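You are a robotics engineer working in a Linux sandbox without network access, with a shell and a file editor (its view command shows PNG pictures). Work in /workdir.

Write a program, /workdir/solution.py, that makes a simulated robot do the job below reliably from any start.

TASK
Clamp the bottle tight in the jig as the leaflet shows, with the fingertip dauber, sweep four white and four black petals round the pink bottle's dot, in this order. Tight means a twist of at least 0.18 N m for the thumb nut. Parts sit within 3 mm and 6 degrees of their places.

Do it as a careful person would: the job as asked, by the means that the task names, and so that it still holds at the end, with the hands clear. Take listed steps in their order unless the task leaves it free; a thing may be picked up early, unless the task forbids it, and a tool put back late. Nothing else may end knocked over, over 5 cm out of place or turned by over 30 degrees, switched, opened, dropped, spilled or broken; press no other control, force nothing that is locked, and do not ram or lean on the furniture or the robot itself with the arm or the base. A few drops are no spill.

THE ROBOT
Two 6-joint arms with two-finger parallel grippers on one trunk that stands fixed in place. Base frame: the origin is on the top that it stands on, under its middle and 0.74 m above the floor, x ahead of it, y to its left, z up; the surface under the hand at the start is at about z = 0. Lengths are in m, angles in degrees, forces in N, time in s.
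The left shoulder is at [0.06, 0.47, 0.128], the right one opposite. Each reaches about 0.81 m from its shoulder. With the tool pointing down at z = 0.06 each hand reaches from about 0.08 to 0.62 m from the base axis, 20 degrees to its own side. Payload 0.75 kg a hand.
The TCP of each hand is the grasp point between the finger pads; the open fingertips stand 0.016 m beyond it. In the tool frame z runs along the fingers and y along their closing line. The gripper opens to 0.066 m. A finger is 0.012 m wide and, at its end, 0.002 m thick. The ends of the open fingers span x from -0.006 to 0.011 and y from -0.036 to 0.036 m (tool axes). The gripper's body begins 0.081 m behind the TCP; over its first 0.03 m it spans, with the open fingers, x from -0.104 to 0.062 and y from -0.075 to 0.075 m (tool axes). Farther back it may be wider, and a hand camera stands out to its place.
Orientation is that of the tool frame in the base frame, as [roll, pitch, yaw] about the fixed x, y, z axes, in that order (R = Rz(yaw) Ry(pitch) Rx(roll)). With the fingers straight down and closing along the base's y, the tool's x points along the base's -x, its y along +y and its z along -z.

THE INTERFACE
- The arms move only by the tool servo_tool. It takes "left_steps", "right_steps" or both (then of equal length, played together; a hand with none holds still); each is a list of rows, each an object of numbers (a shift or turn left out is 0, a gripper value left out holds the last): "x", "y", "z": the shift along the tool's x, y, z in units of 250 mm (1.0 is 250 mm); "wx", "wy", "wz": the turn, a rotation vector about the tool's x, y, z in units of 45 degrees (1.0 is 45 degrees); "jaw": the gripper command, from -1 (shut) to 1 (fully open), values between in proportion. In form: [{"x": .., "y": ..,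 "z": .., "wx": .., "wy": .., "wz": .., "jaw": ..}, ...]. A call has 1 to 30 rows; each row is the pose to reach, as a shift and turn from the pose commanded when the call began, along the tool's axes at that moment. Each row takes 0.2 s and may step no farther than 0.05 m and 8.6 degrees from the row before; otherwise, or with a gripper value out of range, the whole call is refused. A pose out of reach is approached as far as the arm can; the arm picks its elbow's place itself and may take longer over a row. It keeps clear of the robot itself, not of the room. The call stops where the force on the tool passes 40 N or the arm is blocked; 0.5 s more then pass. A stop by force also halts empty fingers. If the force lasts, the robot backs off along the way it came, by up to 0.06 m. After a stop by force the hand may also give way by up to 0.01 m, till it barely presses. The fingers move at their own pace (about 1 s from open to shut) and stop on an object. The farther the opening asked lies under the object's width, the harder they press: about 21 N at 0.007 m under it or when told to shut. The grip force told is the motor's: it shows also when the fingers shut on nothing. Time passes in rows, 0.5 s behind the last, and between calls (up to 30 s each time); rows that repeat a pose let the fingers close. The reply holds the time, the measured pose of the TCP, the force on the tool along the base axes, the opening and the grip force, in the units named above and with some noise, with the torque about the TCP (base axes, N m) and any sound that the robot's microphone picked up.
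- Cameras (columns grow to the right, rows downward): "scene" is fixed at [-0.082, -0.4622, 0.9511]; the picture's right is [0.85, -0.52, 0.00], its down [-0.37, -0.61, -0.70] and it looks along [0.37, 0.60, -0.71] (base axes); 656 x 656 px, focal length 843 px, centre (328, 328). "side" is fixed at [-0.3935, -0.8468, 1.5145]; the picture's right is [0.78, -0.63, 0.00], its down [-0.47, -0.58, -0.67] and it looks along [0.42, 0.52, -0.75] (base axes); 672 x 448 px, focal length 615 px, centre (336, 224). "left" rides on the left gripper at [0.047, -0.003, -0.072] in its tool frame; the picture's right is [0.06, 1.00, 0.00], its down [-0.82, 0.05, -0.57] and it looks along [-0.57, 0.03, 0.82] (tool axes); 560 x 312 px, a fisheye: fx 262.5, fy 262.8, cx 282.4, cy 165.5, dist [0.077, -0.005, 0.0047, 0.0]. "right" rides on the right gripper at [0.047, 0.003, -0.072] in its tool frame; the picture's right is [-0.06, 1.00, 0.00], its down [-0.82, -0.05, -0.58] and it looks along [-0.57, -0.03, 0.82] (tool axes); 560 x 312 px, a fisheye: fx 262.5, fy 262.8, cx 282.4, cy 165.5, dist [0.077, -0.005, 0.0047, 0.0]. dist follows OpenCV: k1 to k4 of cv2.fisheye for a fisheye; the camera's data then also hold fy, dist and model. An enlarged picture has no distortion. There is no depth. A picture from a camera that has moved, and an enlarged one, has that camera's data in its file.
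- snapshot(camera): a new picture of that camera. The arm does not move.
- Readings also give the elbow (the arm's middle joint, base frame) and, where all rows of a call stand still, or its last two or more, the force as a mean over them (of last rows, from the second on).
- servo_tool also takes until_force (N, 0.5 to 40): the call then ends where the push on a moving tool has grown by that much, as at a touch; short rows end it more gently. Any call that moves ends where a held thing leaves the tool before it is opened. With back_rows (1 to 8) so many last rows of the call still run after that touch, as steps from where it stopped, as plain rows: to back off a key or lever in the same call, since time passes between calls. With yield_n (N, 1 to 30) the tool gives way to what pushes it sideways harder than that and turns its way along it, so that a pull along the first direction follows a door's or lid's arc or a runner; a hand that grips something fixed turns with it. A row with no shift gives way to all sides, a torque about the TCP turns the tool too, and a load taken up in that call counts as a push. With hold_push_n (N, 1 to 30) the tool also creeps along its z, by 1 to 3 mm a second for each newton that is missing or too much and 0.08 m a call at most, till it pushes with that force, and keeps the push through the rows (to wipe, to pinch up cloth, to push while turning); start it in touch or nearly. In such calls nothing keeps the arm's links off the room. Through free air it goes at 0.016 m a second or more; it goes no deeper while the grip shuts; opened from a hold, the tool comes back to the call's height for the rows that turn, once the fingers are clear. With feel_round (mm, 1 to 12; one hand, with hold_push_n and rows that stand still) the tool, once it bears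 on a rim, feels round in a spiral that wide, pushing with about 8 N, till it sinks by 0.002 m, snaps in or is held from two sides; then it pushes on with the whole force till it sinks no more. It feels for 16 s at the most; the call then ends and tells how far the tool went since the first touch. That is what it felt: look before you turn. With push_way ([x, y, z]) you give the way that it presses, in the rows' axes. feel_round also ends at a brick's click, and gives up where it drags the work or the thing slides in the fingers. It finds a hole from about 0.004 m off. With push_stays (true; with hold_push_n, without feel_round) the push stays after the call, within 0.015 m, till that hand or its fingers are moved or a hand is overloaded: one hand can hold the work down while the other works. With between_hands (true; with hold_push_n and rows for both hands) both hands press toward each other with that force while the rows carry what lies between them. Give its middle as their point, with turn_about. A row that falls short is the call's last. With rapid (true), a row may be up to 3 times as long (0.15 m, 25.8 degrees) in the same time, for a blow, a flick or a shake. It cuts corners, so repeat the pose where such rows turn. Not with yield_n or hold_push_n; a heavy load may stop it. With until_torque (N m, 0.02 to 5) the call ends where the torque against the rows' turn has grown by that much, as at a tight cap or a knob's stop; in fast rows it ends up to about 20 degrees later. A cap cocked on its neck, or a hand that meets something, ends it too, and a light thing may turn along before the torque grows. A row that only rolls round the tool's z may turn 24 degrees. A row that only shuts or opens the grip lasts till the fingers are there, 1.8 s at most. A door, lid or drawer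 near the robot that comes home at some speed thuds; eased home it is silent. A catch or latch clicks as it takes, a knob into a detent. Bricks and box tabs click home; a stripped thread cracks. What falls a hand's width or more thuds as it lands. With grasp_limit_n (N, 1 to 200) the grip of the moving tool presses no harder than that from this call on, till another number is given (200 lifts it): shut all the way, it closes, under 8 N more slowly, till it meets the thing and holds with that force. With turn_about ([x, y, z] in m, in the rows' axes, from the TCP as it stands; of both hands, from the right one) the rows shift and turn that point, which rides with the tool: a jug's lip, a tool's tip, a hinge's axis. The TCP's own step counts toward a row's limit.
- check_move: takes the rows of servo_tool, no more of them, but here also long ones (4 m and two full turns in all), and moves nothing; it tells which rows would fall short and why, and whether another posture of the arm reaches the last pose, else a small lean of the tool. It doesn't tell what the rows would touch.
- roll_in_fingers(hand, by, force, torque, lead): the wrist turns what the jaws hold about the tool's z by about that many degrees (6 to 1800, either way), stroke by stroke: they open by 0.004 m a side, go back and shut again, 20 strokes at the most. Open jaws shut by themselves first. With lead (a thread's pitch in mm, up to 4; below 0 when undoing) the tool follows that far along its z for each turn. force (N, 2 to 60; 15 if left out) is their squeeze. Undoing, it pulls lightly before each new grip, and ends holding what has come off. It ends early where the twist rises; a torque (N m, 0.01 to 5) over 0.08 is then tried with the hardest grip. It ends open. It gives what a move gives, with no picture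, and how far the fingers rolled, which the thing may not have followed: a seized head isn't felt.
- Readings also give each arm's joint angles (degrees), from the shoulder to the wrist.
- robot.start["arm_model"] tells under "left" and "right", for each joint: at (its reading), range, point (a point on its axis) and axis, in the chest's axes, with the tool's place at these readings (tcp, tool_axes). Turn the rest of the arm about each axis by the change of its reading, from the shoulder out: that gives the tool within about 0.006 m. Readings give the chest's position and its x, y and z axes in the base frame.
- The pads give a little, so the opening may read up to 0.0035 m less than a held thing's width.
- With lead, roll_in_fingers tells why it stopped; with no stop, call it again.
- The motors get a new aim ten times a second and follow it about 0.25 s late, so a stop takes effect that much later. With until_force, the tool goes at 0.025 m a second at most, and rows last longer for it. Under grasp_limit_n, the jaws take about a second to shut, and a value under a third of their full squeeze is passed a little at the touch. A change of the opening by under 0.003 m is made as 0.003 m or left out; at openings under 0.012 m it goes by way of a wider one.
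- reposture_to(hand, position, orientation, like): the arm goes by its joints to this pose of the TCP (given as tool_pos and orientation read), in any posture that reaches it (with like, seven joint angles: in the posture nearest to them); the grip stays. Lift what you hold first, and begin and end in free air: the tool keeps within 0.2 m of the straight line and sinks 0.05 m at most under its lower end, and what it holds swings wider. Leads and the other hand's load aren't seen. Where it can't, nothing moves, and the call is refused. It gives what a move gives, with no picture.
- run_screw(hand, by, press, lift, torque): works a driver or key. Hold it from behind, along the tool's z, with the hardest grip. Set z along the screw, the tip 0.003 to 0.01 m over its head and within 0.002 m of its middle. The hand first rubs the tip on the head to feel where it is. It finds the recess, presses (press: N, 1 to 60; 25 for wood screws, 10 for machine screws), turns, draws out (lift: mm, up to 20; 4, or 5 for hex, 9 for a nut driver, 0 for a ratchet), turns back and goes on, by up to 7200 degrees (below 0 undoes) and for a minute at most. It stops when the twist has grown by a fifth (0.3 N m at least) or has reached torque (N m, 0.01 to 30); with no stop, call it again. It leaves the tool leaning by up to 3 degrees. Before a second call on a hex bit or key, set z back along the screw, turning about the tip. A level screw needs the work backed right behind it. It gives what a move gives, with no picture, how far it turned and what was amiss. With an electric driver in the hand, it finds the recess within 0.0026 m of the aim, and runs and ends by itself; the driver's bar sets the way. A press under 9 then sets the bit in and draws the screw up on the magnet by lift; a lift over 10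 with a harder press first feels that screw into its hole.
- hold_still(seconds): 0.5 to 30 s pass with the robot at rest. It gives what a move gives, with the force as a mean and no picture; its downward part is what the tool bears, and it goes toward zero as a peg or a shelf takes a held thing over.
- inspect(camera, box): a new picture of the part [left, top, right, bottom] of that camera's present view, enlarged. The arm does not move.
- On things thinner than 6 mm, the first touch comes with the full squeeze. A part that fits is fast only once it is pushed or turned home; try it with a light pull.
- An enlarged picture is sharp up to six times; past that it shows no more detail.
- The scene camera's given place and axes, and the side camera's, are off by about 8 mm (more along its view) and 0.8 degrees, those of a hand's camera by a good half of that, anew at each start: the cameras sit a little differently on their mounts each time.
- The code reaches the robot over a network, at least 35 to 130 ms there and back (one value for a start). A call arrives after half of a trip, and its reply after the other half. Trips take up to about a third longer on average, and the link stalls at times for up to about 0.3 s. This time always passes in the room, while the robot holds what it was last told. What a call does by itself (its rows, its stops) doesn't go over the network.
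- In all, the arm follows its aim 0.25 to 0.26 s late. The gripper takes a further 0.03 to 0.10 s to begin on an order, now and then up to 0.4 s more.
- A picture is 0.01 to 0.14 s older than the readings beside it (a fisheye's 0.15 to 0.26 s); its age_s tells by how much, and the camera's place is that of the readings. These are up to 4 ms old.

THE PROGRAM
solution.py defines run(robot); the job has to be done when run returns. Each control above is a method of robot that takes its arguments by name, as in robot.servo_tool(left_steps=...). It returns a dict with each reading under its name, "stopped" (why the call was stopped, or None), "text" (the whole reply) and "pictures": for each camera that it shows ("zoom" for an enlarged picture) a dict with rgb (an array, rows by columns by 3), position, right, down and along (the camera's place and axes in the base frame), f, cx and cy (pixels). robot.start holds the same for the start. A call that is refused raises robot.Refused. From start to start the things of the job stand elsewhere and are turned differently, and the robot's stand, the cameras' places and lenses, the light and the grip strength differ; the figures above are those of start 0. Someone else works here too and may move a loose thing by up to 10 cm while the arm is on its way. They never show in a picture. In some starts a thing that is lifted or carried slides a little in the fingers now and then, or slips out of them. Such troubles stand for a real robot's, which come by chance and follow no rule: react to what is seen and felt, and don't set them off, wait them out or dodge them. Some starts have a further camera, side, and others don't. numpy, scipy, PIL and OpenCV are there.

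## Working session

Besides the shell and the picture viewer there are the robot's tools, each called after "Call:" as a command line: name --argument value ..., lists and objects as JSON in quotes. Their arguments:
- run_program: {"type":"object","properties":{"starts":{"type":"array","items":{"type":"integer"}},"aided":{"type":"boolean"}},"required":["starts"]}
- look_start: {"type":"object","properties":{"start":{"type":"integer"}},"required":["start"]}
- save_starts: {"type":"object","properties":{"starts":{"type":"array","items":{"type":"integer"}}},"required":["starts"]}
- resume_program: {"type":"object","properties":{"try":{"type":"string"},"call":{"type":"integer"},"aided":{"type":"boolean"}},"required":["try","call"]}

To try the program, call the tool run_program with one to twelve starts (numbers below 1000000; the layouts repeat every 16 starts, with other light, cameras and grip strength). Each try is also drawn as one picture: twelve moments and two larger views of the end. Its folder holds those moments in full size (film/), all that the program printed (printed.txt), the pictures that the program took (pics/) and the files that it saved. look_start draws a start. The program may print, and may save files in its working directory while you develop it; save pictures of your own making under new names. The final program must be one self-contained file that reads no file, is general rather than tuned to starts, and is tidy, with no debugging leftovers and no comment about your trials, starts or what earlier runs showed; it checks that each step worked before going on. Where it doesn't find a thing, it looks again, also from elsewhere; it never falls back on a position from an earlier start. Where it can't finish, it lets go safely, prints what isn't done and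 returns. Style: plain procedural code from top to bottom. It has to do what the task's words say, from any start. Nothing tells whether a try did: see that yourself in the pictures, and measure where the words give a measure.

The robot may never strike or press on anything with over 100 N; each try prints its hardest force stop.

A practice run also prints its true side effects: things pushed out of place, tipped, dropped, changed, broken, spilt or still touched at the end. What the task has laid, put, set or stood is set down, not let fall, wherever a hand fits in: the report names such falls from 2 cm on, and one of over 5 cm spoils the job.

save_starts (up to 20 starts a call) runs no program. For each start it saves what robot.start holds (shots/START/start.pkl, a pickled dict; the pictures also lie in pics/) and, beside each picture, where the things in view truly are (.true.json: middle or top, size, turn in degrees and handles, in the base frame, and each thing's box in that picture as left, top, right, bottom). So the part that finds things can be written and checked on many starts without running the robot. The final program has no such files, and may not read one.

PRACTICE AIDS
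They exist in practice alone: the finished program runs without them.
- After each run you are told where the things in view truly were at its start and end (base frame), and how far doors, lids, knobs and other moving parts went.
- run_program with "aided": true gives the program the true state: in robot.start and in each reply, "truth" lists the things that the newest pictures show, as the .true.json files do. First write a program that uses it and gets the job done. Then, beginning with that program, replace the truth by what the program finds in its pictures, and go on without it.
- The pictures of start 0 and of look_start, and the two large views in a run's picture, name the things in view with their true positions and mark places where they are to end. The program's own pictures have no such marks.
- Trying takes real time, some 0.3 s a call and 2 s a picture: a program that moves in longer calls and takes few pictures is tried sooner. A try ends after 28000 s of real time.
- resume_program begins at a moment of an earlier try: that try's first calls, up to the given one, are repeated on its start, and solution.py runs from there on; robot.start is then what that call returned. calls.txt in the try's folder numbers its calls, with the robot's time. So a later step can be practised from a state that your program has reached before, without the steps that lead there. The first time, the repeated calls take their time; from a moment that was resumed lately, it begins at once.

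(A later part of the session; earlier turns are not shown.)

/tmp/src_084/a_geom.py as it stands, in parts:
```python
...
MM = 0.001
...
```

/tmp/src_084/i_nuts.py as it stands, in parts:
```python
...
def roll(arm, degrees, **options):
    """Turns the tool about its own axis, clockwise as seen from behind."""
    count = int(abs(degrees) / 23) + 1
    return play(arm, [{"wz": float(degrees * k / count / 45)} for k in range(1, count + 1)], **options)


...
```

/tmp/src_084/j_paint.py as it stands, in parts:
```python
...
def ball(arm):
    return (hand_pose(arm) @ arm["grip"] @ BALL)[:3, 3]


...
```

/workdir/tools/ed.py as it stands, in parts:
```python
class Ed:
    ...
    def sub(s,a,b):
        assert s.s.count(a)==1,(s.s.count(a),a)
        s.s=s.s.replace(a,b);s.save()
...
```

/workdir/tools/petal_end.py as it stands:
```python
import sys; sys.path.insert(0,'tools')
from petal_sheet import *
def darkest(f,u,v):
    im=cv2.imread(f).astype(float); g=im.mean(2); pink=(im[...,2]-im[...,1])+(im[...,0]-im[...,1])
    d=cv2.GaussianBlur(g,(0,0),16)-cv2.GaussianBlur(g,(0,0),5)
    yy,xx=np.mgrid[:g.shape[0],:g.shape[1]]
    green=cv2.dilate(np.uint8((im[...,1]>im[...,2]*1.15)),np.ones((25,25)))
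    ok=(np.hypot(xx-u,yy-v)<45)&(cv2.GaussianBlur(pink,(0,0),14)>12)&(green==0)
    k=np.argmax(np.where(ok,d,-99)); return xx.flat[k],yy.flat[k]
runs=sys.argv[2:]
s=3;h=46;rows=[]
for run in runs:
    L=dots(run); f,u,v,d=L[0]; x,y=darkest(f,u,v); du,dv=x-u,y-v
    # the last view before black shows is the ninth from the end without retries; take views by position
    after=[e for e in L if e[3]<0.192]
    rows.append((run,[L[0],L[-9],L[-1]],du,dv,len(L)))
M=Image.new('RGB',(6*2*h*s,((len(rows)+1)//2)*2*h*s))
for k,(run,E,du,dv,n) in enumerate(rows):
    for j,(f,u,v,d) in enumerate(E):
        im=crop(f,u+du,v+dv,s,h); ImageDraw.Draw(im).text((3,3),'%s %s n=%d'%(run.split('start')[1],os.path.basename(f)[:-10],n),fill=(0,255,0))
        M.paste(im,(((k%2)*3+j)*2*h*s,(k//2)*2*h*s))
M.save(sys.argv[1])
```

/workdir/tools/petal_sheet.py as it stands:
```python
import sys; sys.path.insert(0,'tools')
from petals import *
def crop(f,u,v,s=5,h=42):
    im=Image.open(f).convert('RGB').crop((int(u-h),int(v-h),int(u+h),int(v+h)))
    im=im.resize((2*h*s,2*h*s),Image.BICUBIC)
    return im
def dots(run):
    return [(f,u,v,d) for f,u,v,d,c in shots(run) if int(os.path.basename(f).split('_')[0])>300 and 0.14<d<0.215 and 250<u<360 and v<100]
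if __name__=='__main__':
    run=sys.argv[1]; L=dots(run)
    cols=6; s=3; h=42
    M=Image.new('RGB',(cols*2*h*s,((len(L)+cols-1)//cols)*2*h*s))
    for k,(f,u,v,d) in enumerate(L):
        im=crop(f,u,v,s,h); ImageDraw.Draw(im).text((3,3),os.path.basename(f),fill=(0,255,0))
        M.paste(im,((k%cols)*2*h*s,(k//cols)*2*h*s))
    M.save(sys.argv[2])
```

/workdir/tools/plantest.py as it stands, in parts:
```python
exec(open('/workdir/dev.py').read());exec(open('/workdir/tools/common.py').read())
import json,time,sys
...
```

```bash
cd /workdir; cat src/j_paint.py; python3 tools/petal_end.py /tmp/v/ends.png runs/084_start*
```

```text
# ---------------------------------------------------------------- the dauber

DAUBER_GRIP = grip_pose(0, 38, -28)
DAUBER_SEAT = (0, 0, 4 * MM)    # where its tip stands in the block
BALL = shift(z=6 * MM)          # the middle of its round tip
SHORT = 1.4 * MM                # how far that tip falls short of its reckoned place, toward the arm's foot
TIP_IN_VIEW = 28                # how many degrees the tip may lie above the camera's axis


def facing(arm, point):
    """The upright dauber's pose with its tip at a point, turned so that the hand leans toward the arm's foot."""
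    return pose(point) @ turn("z", np.arctan2(*(arm["foot"] - point)[1::-1]) / DEG)


def ball(arm):
    return (hand_pose(arm) @ arm["grip"] @ BALL)[:3, 3]


def allowance(arm, touches):
    """A shift of the tip's aim. The camera is unsure of the tip's distance; the heights of its touches tell that."""
    sight = ball(arm) - (hand_pose(arm) @ arm["mount"])[:3, 3]
    height = np.mean(touches) if touches else 0.0
    return pose((SHORT * unit(sight * [1, 1, 0]) + sight * height / sight[2]) * [1, 1, 0])


def take_dauber(arm, room):
    """Draws the dauber out of its block, which is found under it."""
    dauber = loose(room, HANDLE)[0]
    holder = {**placed(HOLDER["shape"], shift(*dauber["pose"][:2, 3])), "kind": HOLDER}
    set_opening(arm, 34, 4)
    travel(arm, room, facing(arm, dauber["pose"][:3, 3]) @ shift(0.04, 0, 0.03) @ DAUBER_GRIP)
    for way, mm, degrees in (((0.015, 0, 0.005), 6, 25), ((0, 0, 0), 2, 2)):
        view = snapshot(arm)
        if not sight_part(arm, room, holder, view, mm, degrees):
            raise Failed("the dauber's block is not where it was")
        dauber["pose"] = upright = facing(arm, carry(holder["pose"], DAUBER_SEAT))
        if not sight_part(arm, room, dauber, view, 1, 0, 3):
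            raise Failed("the dauber is not seen in its block")
        dauber["pose"] = upright
        glide(arm, facing(arm, dauber["pose"][:3, 3]) @ shift(*way) @ DAUBER_GRIP, 10)
    settle(arm, facing(arm, dauber["pose"][:3, 3]) @ DAUBER_GRIP, (1, 1, 1.5), 1.0)
    arm["grip"] = inv(hand_pose(arm)) @ dauber["pose"]
    set_opening(arm, 0, 3)
    debug("closed", arm["opening"])
    if not 11 < arm["opening"] < 20:
        raise Failed("the fingers missed the dauber")
    room["parts"] = [part for part in room["parts"] if part["kind"] is not HOLDER] + [holder]
    dauber.update(kind=DAUBER, shape=DAUBER["shape"])
    arm["load"] = dauber
    glide(arm, shift(z=0.05) @ hand_pose(arm), 6)
    sight_load(arm, room, snapshot(arm))


def come_to_holder(arm, room, holder):
    """Brings the held dauber over its block, which is searched for if it is not where it was."""
    for attempt in range(2):
        if attempt:
            views = look_round(arm, room, FAR_FAN)
            near = np.linalg.norm(level(0) - holder["pose"][:3, 3], axis=-1) < 0.15
            holder["pose"] = find_flat(views, holder["shape"], near & open_table(arm, room))
            refine(views, holder, [])
        seat = facing(arm, carry(holder["pose"], DAUBER_SEAT))
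        travel(arm, room, seat @ shift(0.02 * attempt, 0, 0.055) @ inv(arm["grip"]))
        if sight_part(arm, room, holder, snapshot(arm), 6, 25, rise=1):
            return
    raise Failed("the dauber's block is not found")


def put_dauber_back(arm, room):
    """Stands the dauber in its block, without pushing: the fit is close and the block is light.

    Where it bears on the rim, it is lifted until its tip shows beside the dark hole, and is aimed a little otherwise.
    """
    if not arm["load"]:
        take_dauber(arm, room)
    dauber, holder = arm["load"], loose(room, HOLDER)[0]
    come_to_holder(arm, room, holder)
    for nudge in (0, 0.8, -0.8):
        for height, mm in ((43, 6), (36, 2)):
            view = snapshot(arm)
            sight_load(arm, room, view)
            if not sight_part(arm, room, holder, view, mm, mm, rise=1):
                raise Failed("the dauber's block is not where it was")
            seat = facing(arm, carry(holder["pose"], DAUBER_SEAT))
            place = allowance(arm, room["touches"]) @ seat @ shift(nudge * MM)
            settle(arm, shift(z=height * MM) @ place, (0.8, 0.8, 2), 0.7, point=arm["grip"])
        ease_down(arm, place, 17)
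        if off_place(arm, place)[2] < 6 * MM:
            break
        for height in (22, 28, 36, 52):
            settle(arm, shift(z=height * MM) @ place, (1.5, 1.5, 3), 1.0, point=arm["grip"])
    else:
        raise Failed("the dauber does not go into its block")
    let_go(arm, 19)
    dauber.update(kind=HANDLE, shape=HANDLE["shape"], pose=seat)
    look_at_seated(arm, room, dauber)
    sight = unit((seat - hand_pose(arm) @ arm["mount"])[:3, 3])
    if np.linalg.norm(np.cross((dauber["pose"] - seat)[:3, 3], sight)) > 6 * MM:
        raise Failed("the dauber does not stand in its block")


# ---------------------------------------------------------------- painting

BODY = 35.8 * MM               # the bottle's radius
TOUCH = 2.0 * MM               # how far the tip's command lies under what it touches, for a good newton
PRESS = 2.5 * MM               # the same while it sweeps
FRICTION = 0.7
GIVE = np.array([[0.4, 0, -0.25], [0, 2.85, 0], [-0.25, 0, 1]])    # the arm's relative give: inward, sideways, upward


def round_dot(dot, along, across, above=0.0):
    """Points over the bottle's side, from their distances along its surface from the dot."""
    angle, radius = np.asarray(across) / BODY, BODY + above
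    return carry(dot, np.stack([along + 0 * angle, radius * np.sin(angle), radius * np.cos(angle) - BODY], -1))


def creep(arm, point, elbow=0.4):
    """Sends the tip's command to a point and tilts the hand so that the elbow opens by at least so many degrees.

    The joints then keep sliding the same way and their friction stays the same, so that the
    command's lead over the tip tells how hard it presses. Returns that lead.
    """
    aim, held = arm["aim"], inv(arm["grip"] @ BALL)
    inward = unit((arm["foot"] - aim[:3, 3]) * [1, 1, 0])
    tilted = Rotation.from_rotvec(np.outer([0, 1], np.cross(inward, [0, 0, DEG]))).as_matrix() @ aim[:3, :3]
    angles = [angles_for(arm, T @ held) for T in (aim, pose(point, tilted[0]), pose(point, tilted[1]))]
    if any(each is None for each in angles):
        raise Failed("the dauber's way is out of reach")
    before, shifted, leaning = angles
    after = shifted + (leaning - shifted) * max((before[2] - elbow - shifted[2]) / (leaning[2] - shifted[2]), 0.2)
    tools = forward(arm, np.array([before, after]))[0]
    play(arm, [row(to_vector(inv(tools[0]) @ tools[1]))])
    arm["aim"] = true_pose(arm, after) @ inv(held)
    return arm["aim"][:3, 3] - ball(arm)


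def touch_down(arm, point, doubt):
    """Sets the tip's middle lightly down on a point whose height is known within doubt.

    Returns the lead that the command has in free air.
    """
    lean = min(9, (arm["angles"][4] - 15) / 1.6)      # leaning straightens the wrist, which must stay bent
    above = facing(arm, point) @ shift(0.008, 0, doubt + 0.013) @ turn("y", lean)
    debug("lean", lean, arm["angles"][4])
    settle(arm, above, (3, 3, 2), 1.5, point=arm["grip"] @ BALL)
    arm["aim"] = hand_pose(arm) @ arm["grip"] @ BALL
    leads = [creep(arm, arm["aim"][:3, 3] - 0.004 * above[:3, 0], 2.0) for _ in range(2)][1:]
    for height in (6, 4, 2, 0):
        lead = np.r_[np.mean(leads[-2:], 0)[:2], np.mean(leads, 0)[2]]
        leads.append(creep(arm, point + lead + [0, 0, doubt + height * MM]))
    debug("leads", np.array(leads)[:, 2] / MM)
    lead, stalled = np.mean(leads[-4:], 0), False
    while ball(arm)[2] > point[2] - doubt - 2 * MM:
        height = ball(arm)[2]
        creep(arm, np.r_[point[:2], height - (2 if stalled else 1) * TOUCH] + lead)
        debug("   down", (ball(arm) - point) / MM, (arm["aim"][:3, 3] - ball(arm) - lead) / MM)
        if stalled and height - ball(arm)[2] < 0.8 * MM:
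            return lead
        stalled = height - ball(arm)[2] < 0.8 * MM
    raise Failed("the dauber's tip meets nothing")


def sweep(arm, dot, radius, start, end):
    """Sweeps one petal, an arc round the dot. The arm is soft sideways: its command must run ahead by what it gives.

    Returns how much higher than reckoned the tip met the bottle.
    """
    def arc(angle):
        place = radius * np.cos(angle * DEG), radius * np.sin(angle * DEG)
        point = round_dot(dot, *place, 6 * MM)
        return point, unit(point - round_dot(dot, *place))

    point, normal = arc(start)
    lead, axes = touch_down(arm, point, 3 * MM), facing(arm, point)[:3, :3]
    met = sunk = (ball(arm) - point) @ normal / normal[2]
    stride, angle, extra = np.sign(end - start) * 2.2 * MM / radius / DEG, start, np.zeros(3)
    for _ in range(40):
        if (end - angle) / stride < 0.3:
            glide(arm, shift(z=0.03) @ hand_pose(arm), 15)
            return met
        point, normal = arc(angle + stride)
        way = arc(angle + 1.4 * stride)[0] - ball(arm)
        way = unit(way - (way @ normal) * normal)
        push = FRICTION * way - normal
        ahead = axes @ (GIVE @ axes.T @ (PRESS * push / -push[2]) + [0, 0.8 * MM * way @ axes[:, 1], 0])
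        now = creep(arm, point + lead + ahead + extra + [0, 0, sunk])
        miss = point - ball(arm)
        height = -miss @ normal / normal[2]
        sunk = max(min(sunk, (sunk + height) / 2), height - TOUCH / 2)
        extra += 0.4 * (miss + [0, 0, height]) * [1, 1, 0]
        local = carry(inv(dot), ball(arm))
        across = BODY * np.arctan2(local[1], local[2] + BODY)
        angle += wrap(np.arctan2(across, local[0]) / DEG - angle)
        debug("  r %.1f a %.0f h %.1f" % (np.hypot(local[0], across) / MM, angle, height / MM), "extra", extra @ axes / MM, "lead", (now - lead) @ axes / MM)
        if np.linalg.norm(now - lead) > 0.02 or np.linalg.norm(miss) > 0.008:
            break
    raise Failed("the dauber does not get along its petal")


def look_past_dauber(arm, room, point, aside=0.04):
    """A view of a point from beside it, in which the dauber is measured afresh."""
    travel(arm, room, facing(arm, point) @ shift(0.04, aside, 0.05) @ DAUBER_GRIP)
    view = snapshot(arm)
    for _ in range(2):
        sight_load(arm, room, view)
    sight_jig(arm, room, view)
    return with_tones(arm, view)


def tip_paint(arm, view):
    """The paint that shows on the dauber's tip, or None."""
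    spots = np.array(list(product((2.5, 4), (-2, 0, 2), (2, 3)))) * MM
    light, _, yellow = np.median(sample(view["tones"], project(view, carry(inv(arm["mount"]) @ arm["grip"], spots))), 0)
    debug("tip", light, yellow)
    return "black" if light < -0.52 else "white" if yellow < -0.1 else None


def sight_paints(arm, room):
    """Finds the blobs on the palette afresh: from either side of it, else from high above."""
    middle = (room["paints"]["white"] + room["paints"]["black"]) / 2
    for aside in (0.065, -0.065, None):
        views = [look_past_dauber(arm, room, middle + [0, 0, 0.01], aside)] if aside else look_round(arm, room, FAR_FAN)
        record("pal", arm, views[0], grip=arm["grip"])
        paints = find_paints(views, middle, 0.13)
        if paints:
            room["paints"] = paints
            return
    raise Failed("the palette is not found")


def dip(arm, room, paint):
    """Loads the dauber's tip from a blob on the palette."""
    sight_paints(arm, room)
    point = room["paints"][paint] + [0, 0, 8 * MM]
    travel(arm, room, facing(arm, point) @ shift(0.008, 0, 0.03) @ inv(arm["grip"]))
    touch_down(arm, point, 5 * MM)
    debug("dip", (ball(arm) - point) / MM)
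    glide(arm, shift(z=0.04) @ hand_pose(arm), 15)


def unrolled(view, dot, reach):
    """The bottle's side round a dot, in half-millimetre cells: distances along and across, tones, what is shown."""
    along, across = np.meshgrid(*[np.arange(-half, half, 0.5 * MM) for half in reach])
    return (along, across, *shown_at(view, view["tones"], round_dot(dot, along, across)))


def sight_dot(view, dot, reach):
    """The dot's frame, from the darkest spot on the bottle within reach (along, across) of a guess, or None."""
    along, across, tones, shown = unrolled(view, dot, np.array(reach) + 0.012)
    light = tones[..., 0]
    dark = -standing_out(light, 4, 14) * (cv2.erode(np.uint8(shown), np.ones((25, 25))) > 0)
    dark *= (np.abs(along) < reach[0]) & (np.abs(across) < reach[1])
    spot = np.array([along.flat[dark.argmax()], across.flat[dark.argmax()]])
    if dark.max() < 0.1:
        return None
    for _ in range(3):
        near = np.hypot(along - spot[0], across - spot[1]) < 9 * MM
        weight = (np.percentile(light[near], 80) - 0.1 - light).clip(0) * near
        spot = np.array([(weight * along).sum(), (weight * across).sum()]) / weight.sum()
    debug("dot by", spot / MM, "darkness", dark.max())
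    return dot @ shift(spot[0], 0, -BODY) @ turn("x", -spot[1] / BODY / DEG) @ shift(z=BODY)


def sight_slide(arm, room):
    """How far the bottle lies toward its neck from its place: it has some play between the end stops."""
    bottle, place = next(part for part in room["parts"] if part["kind"] is BOTTLE), laid(room["jig"], 0)
    for along, aside in ((0.14, -0.04), (0.16, 0.04)):
        view = look_past_dauber(arm, room, carry(place, [along, 0, BODY]), aside)
        bottle["pose"] = place
        if sight_part(arm, room, bottle, view, 3, 0.3, 0.2, 0.7):
            debug("SLIDE", -(inv(place) @ bottle["pose"])[0, 3] / MM);truth(arm["robot"], "pink", "scene")
            return -(inv(place) @ bottle["pose"])[0, 3]
    raise Failed("the bottle is not seen in the jig")


def find_dot(arm, room):
    """Finds the dot on the bottle's upper side, from one side of it or else from the other."""
    guess = room["jig"]["pose"] @ shift(0, -0.055, AXIS * MM + BODY) @ turn("z", 90)
    for aside in (0.04, -0.04):
        view = look_past_dauber(arm, room, guess[:3, 3], aside)
        record("d", arm, view, dot=guess, grip=arm["grip"])
        dot = sight_dot(view, guess, (0.03, 0.022))
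        if dot is not None:
            debug("DOT", where(room, dot))
            return dot
    raise Failed("the bottle's dot is not found")


def petal_shows(before, after, dot, paint, radius, start, end):
    """Whether a petal's strip has changed between two views: white paint takes the red away, black paint the light."""
    def change(distances, angles):
        distance, angle = np.meshgrid(distances * MM, angles * DEG)
        cells = round_dot(dot, distance * np.cos(angle), distance * np.sin(angle))
        return (shown_at(after, after["tones"], cells)[0] - shown_at(before, before["tones"], cells)[0]).reshape(-1, 3)

    beside = np.median(change(np.array([32]), np.arange(0, 360, 15)), 0)
    light, red, _ = np.percentile(change(radius + np.arange(-3, 4), np.linspace(start, end, 21)) - beside, 10, axis=0)
    debug("petal change", light, red)
    return (red if paint == "white" else light) < -0.055


def tip_leaves_view(arm):
    """Whether the dauber has swivelled or slid so far in the fingers that its tip nears the picture's upper edge."""
    _, down, along = (inv(arm["mount"]) @ arm["grip"])[:3, 3]
    debug("tip angle", np.arctan2(-down, along) / DEG)
    return np.arctan2(-down, along) > TIP_IN_VIEW * DEG


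def paint_petal(arm, room, paint, radius, start, end):
    """Dips the dauber, sees that its tip has taken the paint, and sweeps a petal. Returns whether it shows."""
    if arm["load"] and tip_leaves_view(arm):
        put_dauber_back(arm, room)
    if not arm["load"]:
        take_dauber(arm, room)
    dip(arm, room, paint)
    slide = sight_slide(arm, room)
    if room["dot"] is None:
        room["dot"] = find_dot(arm, room) @ shift(-slide)
    dot = room["dot"] @ shift(slide)
    before = look_past_dauber(arm, room, dot[:3, 3])
    record("w", arm, before, dot=dot, grip=arm["grip"])
    if tip_paint(arm, before) != paint:
        raise Failed("the dauber has not taken the %s paint" % paint)
    unswept = room["unswept"].setdefault((paint, start), before)
    glide(arm, facing(arm, dot[:3, 3]) @ shift(0.02, 0, 0.03) @ inv(arm["grip"]))
    debug("allowance", allowance(arm, room["touches"])[:3, 3] / MM)
    room["touches"].append(sweep(arm, allowance(arm, room["touches"]) @ dot, radius * MM, start, end))
    after = look_past_dauber(arm, room, dot[:3, 3])
    record("w", arm, after, dot=dot, grip=arm["grip"])
    return petal_shows(unswept, after, dot, paint, radius, start, end)
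```

View /tmp/v/ends.png

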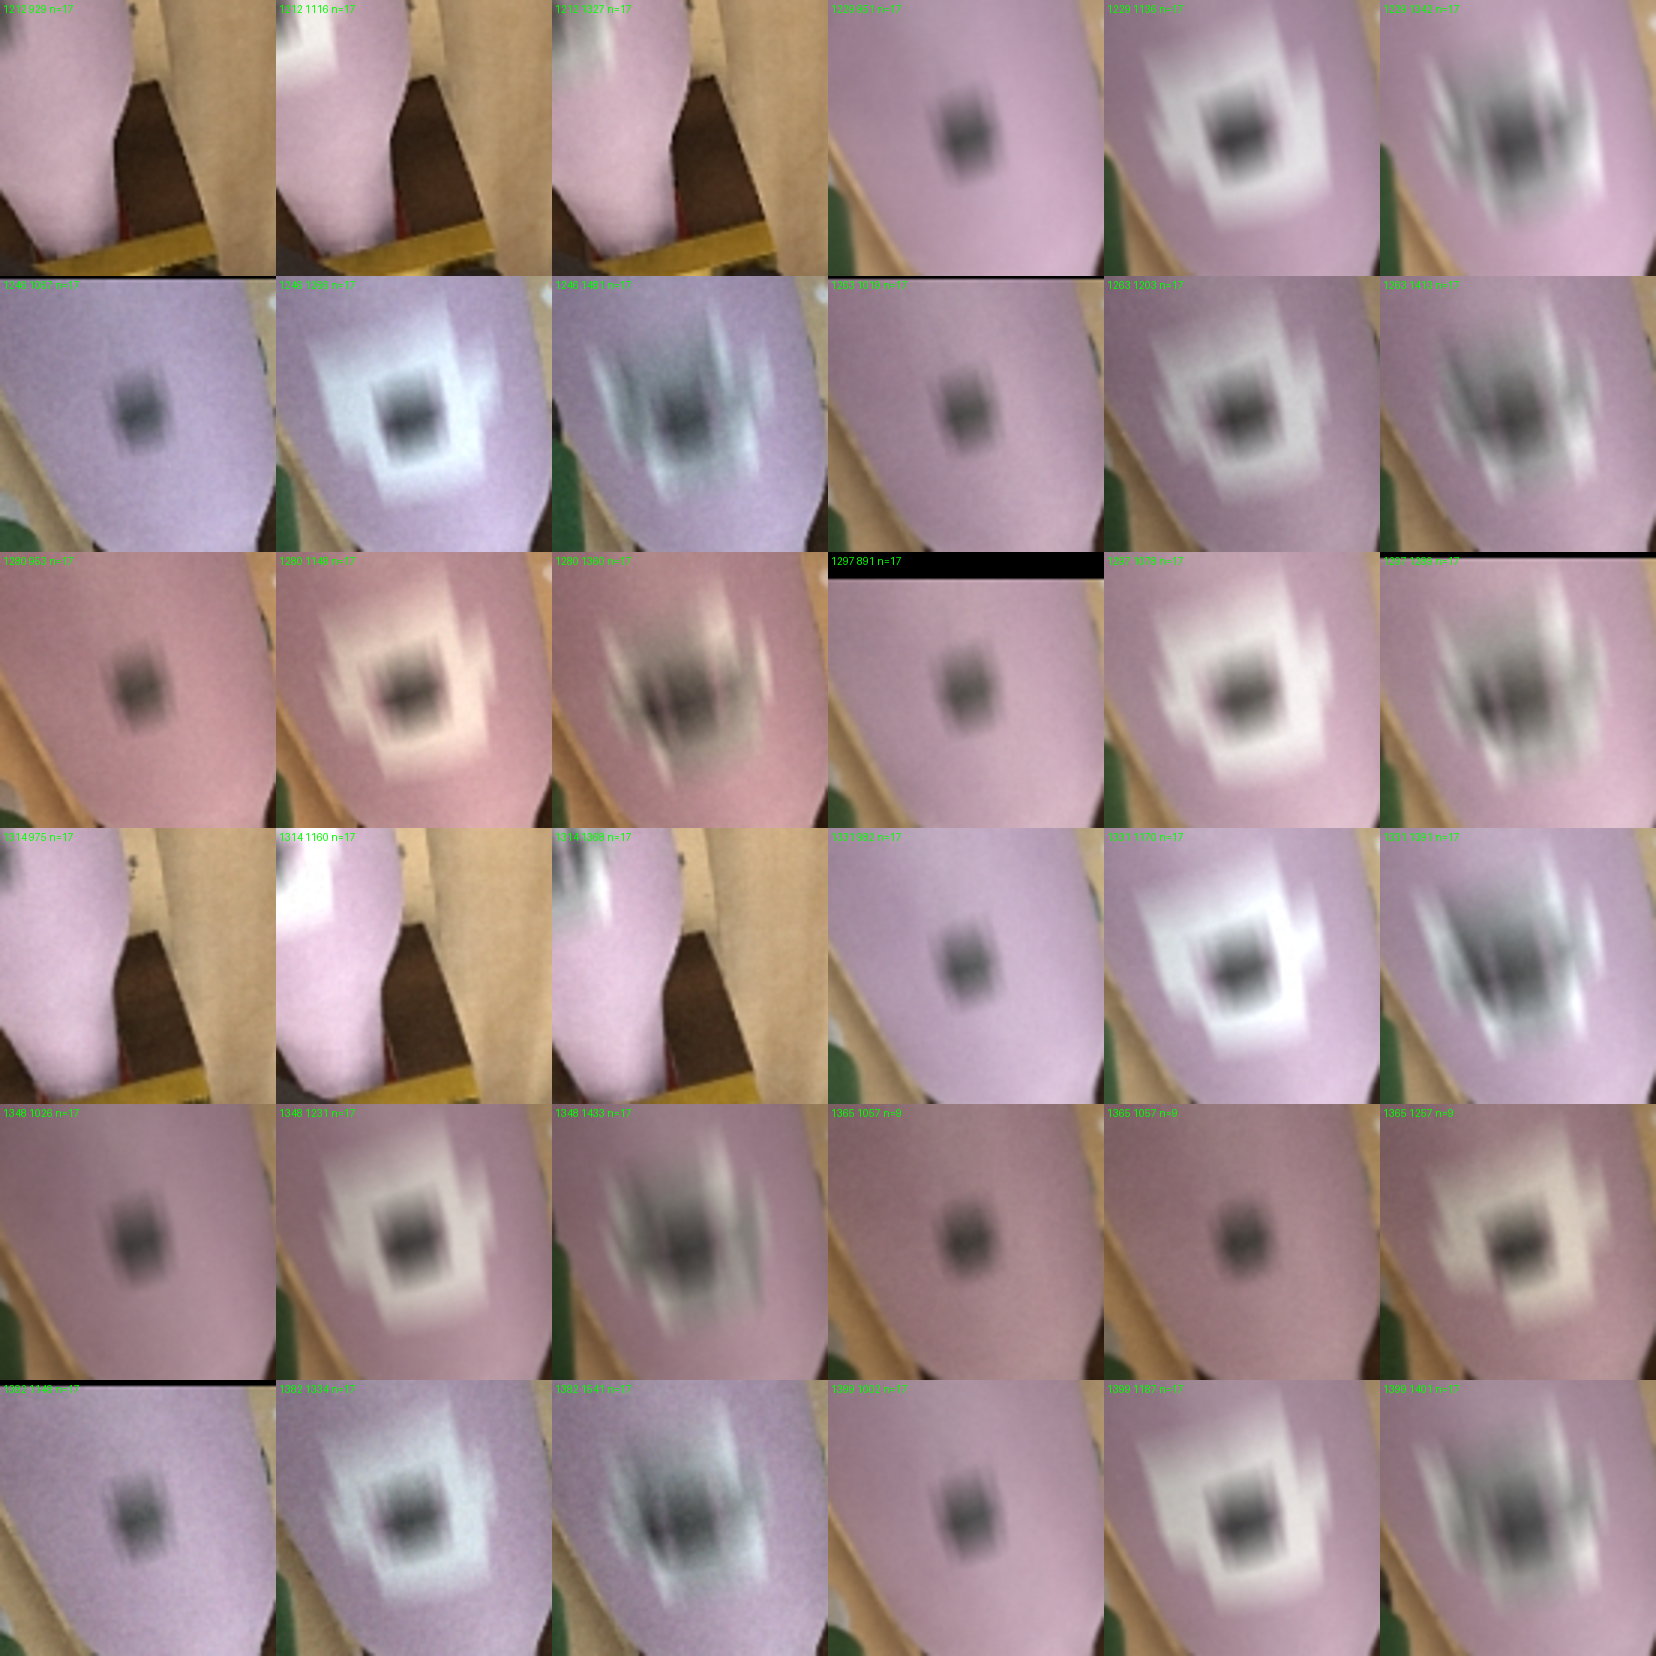

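```bash
cd /workdir; ls runs | tail -30; ls tools; grep -h "paints \[" runs/085*/log.txt | head -20
```

```text
080_start106
081_start1008
081_start1025
081_start1042
081_start1059
081_start1076
081_start1093
081_start1110
081_start1127
081_start1144
081_start1161
081_start1178
081_start1195
083_start1042
083_start1178
083_start203
083_start60
084_start1212
084_start1229
084_start1246
084_start1263
084_start1280
084_start1297
084_start1314
084_start1331
084_start1348
084_start1365
084_start1382
084_start1399
085_start1365
common.py
ed.py
falls.py
p2.py
p3.py
petal_end.py
petal_sheet.py
petals.py
plantest.py
refine.py
strip.py
sv.py
unroll.py
    paints [(0.135, array([ 435. , -253.9]), array([ 440. , -203.9]))]
    paints [(0.075, array([ 435.5, -252.9]), array([ 437.5, -207.9]))]
    paints [(0.074, array([ 435.5, -253.4]), array([ 438.5, -207.4]))]
    paints [(0.076, array([ 437. , -252.4]), array([ 439. , -207.4]))]
    paints [(0.077, array([ 437. , -252.9]), array([ 439. , -207.9]))]
    paints [(0.079, array([ 437. , -253.4]), array([ 439. , -208.4]))]
    paints [(0.079, array([ 437. , -252.9]), array([ 439. , -207.9]))]
    paints [(0.076, array([ 438. , -251.4]), array([ 440. , -206.4]))]
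    paints [(0.073, array([ 439. , -249.9]), array([ 441. , -204.9]))]
    paints [(0.079, array([ 439. , -249.4]), array([ 442. , -204.4]))]
    paints [(0.074, array([ 439.5, -248.9]), array([ 442.5, -203.9]))]
    paints []
    paints [(0.112, array([ 441. , -249.4]), array([ 443. , -200.4]))]
```

```bash
cd /workdir; cat tools/petal_end.py; cat tools/ed.py; cat tools/common.py
```

```text
import sys; sys.path.insert(0,'tools')
from petal_sheet import *
def darkest(f,u,v):
    im=cv2.imread(f).astype(float); g=im.mean(2); pink=(im[...,2]-im[...,1])+(im[...,0]-im[...,1])
    d=cv2.GaussianBlur(g,(0,0),16)-cv2.GaussianBlur(g,(0,0),5)
    yy,xx=np.mgrid[:g.shape[0],:g.shape[1]]
    green=cv2.dilate(np.uint8((im[...,1]>im[...,2]*1.15)),np.ones((25,25)))
    ok=(np.hypot(xx-u,yy-v)<45)&(cv2.GaussianBlur(pink,(0,0),14)>12)&(green==0)
    k=np.argmax(np.where(ok,d,-99)); return xx.flat[k],yy.flat[k]
runs=sys.argv[2:]
s=3;h=46;rows=[]
for run in runs:
    L=dots(run); f,u,v,d=L[0]; x,y=darkest(f,u,v); du,dv=x-u,y-v
    # the last view before black shows is the ninth from the end without retries; take views by position
    after=[e for e in L if e[3]<0.192]
    rows.append((run,[L[0],L[-9],L[-1]],du,dv,len(L)))
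M=Image.new('RGB',(6*2*h*s,((len(rows)+1)//2)*2*h*s))
for k,(run,E,du,dv,n) in enumerate(rows):
    for j,(f,u,v,d) in enumerate(E):
        im=crop(f,u+du,v+dv,s,h); ImageDraw.Draw(im).text((3,3),'%s %s n=%d'%(run.split('start')[1],os.path.basename(f)[:-10],n),fill=(0,255,0))
        M.paste(im,(((k%2)*3+j)*2*h*s,(k//2)*2*h*s))
M.save(sys.argv[1])
class Ed:
    def __init__(s,p): s.p='/workdir/src/'+p;s.s=open(s.p).read()
    def rep(s,a,b,new):
        i=s.s.index(a);s.s=s.s[:i]+new+(s.s[s.s.index(b,i+1):] if b else '');s.save()
    def sub(s,a,b):
        assert s.s.count(a)==1,(s.s.count(a),a)
        s.s=s.s.replace(a,b);s.save()
    def add(s,t): s.s+=t;s.save()
    def save(s): open(s.p,'w').write(s.s)

NAMES={'bottle saddle':SADDLE,'end stop':STOP,'neck rest':REST,'clamp bar':BAR,'thumb nut':NUT,'pink bottle':BOTTLE}
TRUE_JIG=shift(0.275,0.11)
def truth_room(robot,room):
    F=room['jig']['pose']@inv(TRUE_JIG)
    room['parts']=[]
    for t in robot.start['truth']:
        if t['name'] in NAMES:
            k=NAMES[t['name']]
            T=shift(t['centre'][0],t['centre'][1],t['foot_top_z'][0])@turn('z',t['yaw']+90) if k is not BOTTLE else shift(*t['centre'])@turn('z',-90)
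            room['parts'].append({**placed(k['shape'],F@T),'kind':k})
    room['fixtures']=[room['jig'],placed(rack_shape(),F@shift(0.43,0.41))]
    room['walls']=[placed(shape([],[block((-600,900),(622,900),(-10,900)),block((-600,900),(575,900),(250,900)),solid([(x,y,z) for x,z in((530,0),(610,270),(900,0),(900,270)) for y in(-600,340)]),solid([(x,y,z) for x,z in((580,0),(630,270),(900,0),(900,270)) for y in(340,700)])]),F)]
def survey_views(arm,room):
    for bearing,radius,lean in((-2,0.27,25),(-22,0.27,25),(-42,0.27,25),(-62,0.27,25),(-82,0.27,25),(-50,0.42,10),(-28,0.42,10),(-5,0.40,10)):
        T=pose(arm['foot']+arm['errors'][10:]*MM)@turn('z',bearing)@shift(radius,0,0.25)@turn('y',lean)@DOWN
        travel(arm,room,T); record('survey',arm,snapshot(arm))
def where(room,T): return gap(room['jig']['pose'],T)
def truth(robot,name,camera='side'):
    if 'truth' not in robot.start: return
    p=robot.snapshot(camera=camera if camera in robot.start['pictures'] else 'scene');print('   TRUTH',[(t['centre'],t['yaw'],t['tilt']) for t in p['truth'] if name in t['name'] and (name!='nut' or t['centre'][2]>.02)])
```

```bash
cd /workdir; python3 - <<'E'
import re
p='tools/petal_end.py'; s=open(p).read()
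s=s.replace("d=cv2.GaussianBlur(g,(0,0),16)-cv2.GaussianBlur(g,(0,0),5)","b=cv2.GaussianBlur(g,(0,0),4); d=np.min([np.roll(b,(int(20*np.sin(a)),int(20*np.cos(a))),(0,1)) for a in np.arange(0,6.28,0.5)],0)-b")
s=s.replace("np.hypot(xx-u,yy-v)<45","np.hypot(xx-u,yy-v)<70")
open(p,'w').write(s)
E
python3 tools/petal_end.py /tmp/v/ends2.png runs/084_start1212 runs/084_start1314
python3 - <<'E'
import sys; sys.path.insert(0,'/workdir/tools')
from ed import Ed
Ed('j_paint.py').sub("while ball(arm)[2] > point[2] - doubt - 2 * MM:","while ball(arm)[2] > point[2] - 3 * doubt:")
E
grep -n "def record" -A14 src/*.py | head -40; ls -la runs/*/records.pkl | tail -50 | awk '{print $5,$9}'
```

```text
526606 runs/060_start39/records.pkl
9468836 runs/061_start34/records.pkl
6838914 runs/062_start34/records.pkl
7742664 runs/063_start34/records.pkl
8516992 runs/064_start29/records.pkl
32580898 runs/065_start44/records.pkl
90442397 runs/065_start45/records.pkl
32577121 runs/065_start46/records.pkl
31806215 runs/065_start49/records.pkl
33383955 runs/065_start52/records.pkl
37066160 runs/065_start53/records.pkl
73110544 runs/065_start54/records.pkl
33355780 runs/065_start55/records.pkl
37840871 runs/065_start56/records.pkl
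32331309 runs/065_start57/records.pkl
31805303 runs/065_start58/records.pkl
32581811 runs/065_start59/records.pkl
38615879 runs/071_start104/records.pkl
41770639 runs/071_start106/records.pkl
32579075 runs/071_start107/records.pkl
39420762 runs/071_start116/records.pkl
32579729 runs/071_start159/records.pkl
37841776 runs/071_start161/records.pkl
43101876 runs/071_start164/records.pkl
32578945 runs/071_start176/records.pkl
32580770 runs/071_start45/records.pkl
31805759 runs/071_start54/records.pkl
31805303 runs/071_start55/records.pkl
32580899 runs/071_start60/records.pkl
5 runs/072_start116/records.pkl
5 runs/073_start116/records.pkl
32579882 runs/074_start106/records.pkl
32579097 runs/074_start107/records.pkl
41247393 runs/074_start116/records.pkl
32579881 runs/074_start159/records.pkl
32580921 runs/074_start200/records.pkl
43902972 runs/074_start201/records.pkl
37066130 runs/074_start202/records.pkl
32580139 runs/074_start203/records.pkl
5 runs/075_start203/records.pkl
5 runs/076_start203/records.pkl
5 runs/077_start106/records.pkl
5 runs/078_start200/records.pkl
5 runs/079_start203/records.pkl
5 runs/080_start106/records.pkl
33355256 runs/083_start1042/records.pkl
32580818 runs/083_start1178/records.pkl
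43099712 runs/083_start203/records.pkl
32580163 runs/083_start60/records.pkl
34683547 runs/085_start1365/records.pkl
```

View /tmp/v/ends2.png

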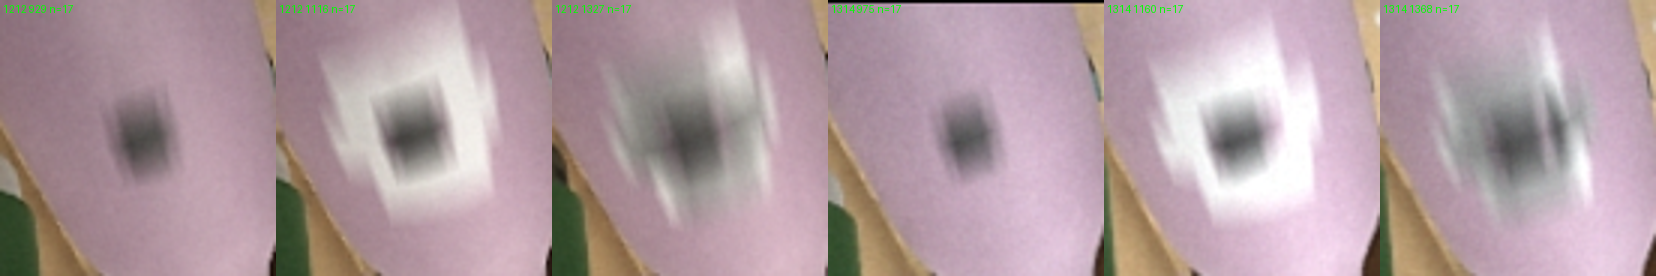

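```bash
cd /workdir; cat build.sh; grep -n "def record" -B2 -A12 -r src tools solution.py build.sh | head -60; grep -n "def with_tones" -A16 src/*.py; grep -n "def of_colour" -A14 src/*.py;  grep -n "def share" -A14 src/*.py; grep -n "def standing_out" -A10 src/*.py; grep -n "find_paints" src/*.py
```

```text
#!/bin/bash
# build.sh main.py : development build
cat src/[a-y]_*.py dev_hooks.py "$@" > solution.py && python3 -m py_compile solution.py
src/g_survey.py:16:def with_tones(arm, view):
src/g_survey.py-17-    """Adds to a hand camera's view where it truly was, what the hand hides, and its colours beside the wood's."""
src/g_survey.py-18-    view["camera"], view["blockers"] = hand_pose(arm) @ arm["mount"], own_blockers(arm, hand_pose(arm))
src/g_survey.py-19-    for blocker in view["blockers"]:
src/g_survey.py-20-        blot(view, view["open"], blocker)
src/g_survey.py-21-    tones = view["image"] @ np.float32([[1 / 3, 1, 0], [1 / 3, -1, 1], [1 / 3, 0, -1]])
src/g_survey.py-22-    warm = (view["open"] > 0) & (tones[..., 2] > 0) & (np.abs(tones[..., 1] + tones[..., 2] - 0.6) < 0.3)
src/g_survey.py-23-    view["tones"] = tones - np.median(tones[warm], 0)
src/g_survey.py-24-    return view
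src/g_survey.py-25-
src/g_survey.py-26-
src/g_survey.py-27-def of_colour(view, colour):
src/g_survey.py-28-    """How surely, from 0 to 1, each pixel lies within a colour's ranges."""
src/g_survey.py-29-    low, high = np.float32(colour).T
src/g_survey.py-30-    within = np.minimum(view["tones"] - low, high - view["tones"])
src/g_survey.py-31-    return np.clip(0.5 + within / np.float32([0.2, 0.06, 0.06]), 0, 1).min(-1)
src/g_survey.py-32-
src/g_survey.py:27:def of_colour(view, colour):
src/g_survey.py-28-    """How surely, from 0 to 1, each pixel lies within a colour's ranges."""
src/g_survey.py-29-    low, high = np.float32(colour).T
src/g_survey.py-30-    within = np.minimum(view["tones"] - low, high - view["tones"])
src/g_survey.py-31-    return np.clip(0.5 + within / np.float32([0.2, 0.06, 0.06]), 0, 1).min(-1)
src/g_survey.py-32-
src/g_survey.py-33-
src/g_survey.py-34-def of_sort(view, sort):
src/g_survey.py-35-    """How surely, from 0 to 1, each pixel has the looks of a sort of part.
src/g_survey.py-36-
src/g_survey.py-37-    The neck rest, unlike broad shadows on the wood, is darker than what lies round it.
src/g_survey.py-38-    The bottle may be burnt out to white.
src/g_survey.py-39-    """
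src/g_survey.py-40-    image = of_colour(view, sort["colour"])
src/g_survey.py-41-    if sort is REST:
src/g_find.py:20:def share(views, images, points):
src/g_find.py-21-    """The mean of the images' values at points, over the views that show them; a lone view counts less."""
src/g_find.py-22-    values, shown = map(np.array, zip(*[shown_at(view, image, points) for view, image in zip(views, images)]))
src/g_find.py-23-    return (values * shown).sum(0) / (shown.sum(0) + 0.3)
src/g_find.py-24-
src/g_find.py-25-
src/g_find.py-26-def find_flat(views, shape_of_thing, allowed=True):
src/g_find.py-27-    """The pose on the table at which the long edges of a flat thing's top suit the pictures best."""
src/g_find.py-28-    heights, counts = np.unique(shape_of_thing["edges"][:, 2], return_counts=True)
src/g_find.py-29-    edges = shape_of_thing["edges"][shape_of_thing["edges"][:, 2] == heights[counts.argmax()]][::4]
src/g_find.py-30-    laid_out = [shown_at(view, view["image"], level(edges[0, 2])) for view in views]
src/g_find.py-31-    maps = sum(edge_maps({"image": image}, 1) * shown for image, shown in laid_out)
src/g_find.py-32-    maps = maps / (sum(shown for _, shown in laid_out) + 0.3)
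src/g_find.py-33-    border = int(np.linalg.norm(edges[:, :2], axis=1).max() / CELL) + 2
src/g_find.py-34-    maps = np.pad(np.float32(maps * allowed), ((0, 0), (border, border), (border, border)))
src/c_vision.py:37:def standing_out(image, near, far):
src/c_vision.py-38-    """By how much an image's mean near each pixel is above its mean farther round."""
src/c_vision.py-39-    return cv2.GaussianBlur(image, (0, 0), near) - cv2.GaussianBlur(image, (0, 0), far)
src/c_vision.py-40-
src/c_vision.py-41-
src/c_vision.py-42-def hidden(eye, points, things):
src/c_vision.py-43-    """Which points lie behind a solid of these things, seen from the eye."""
src/c_vision.py-44-    covered = np.zeros(len(points), bool)
src/c_vision.py-45-    for thing in things:
src/c_vision.py-46-        back = inv(thing["pose"])
src/c_vision.py-47-        start, ends = carry(back, eye), carry(back, points)
src/g_survey.py:203:def find_paints(views, middle, reach):
src/j_paint.py:225:        paints = find_paints(views, middle, 0.13)
src/k_main.py:74:    room["paints"] = find_paints(views, arm["foot"] + [0.35, 0.2, 0], 0.35)
src/k_main.py:76:        room["paints"] = find_paints(look_round(arm, room, FAR_FAN, -10), arm["foot"] + [0.35, 0.2, 0], 0.35)
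```

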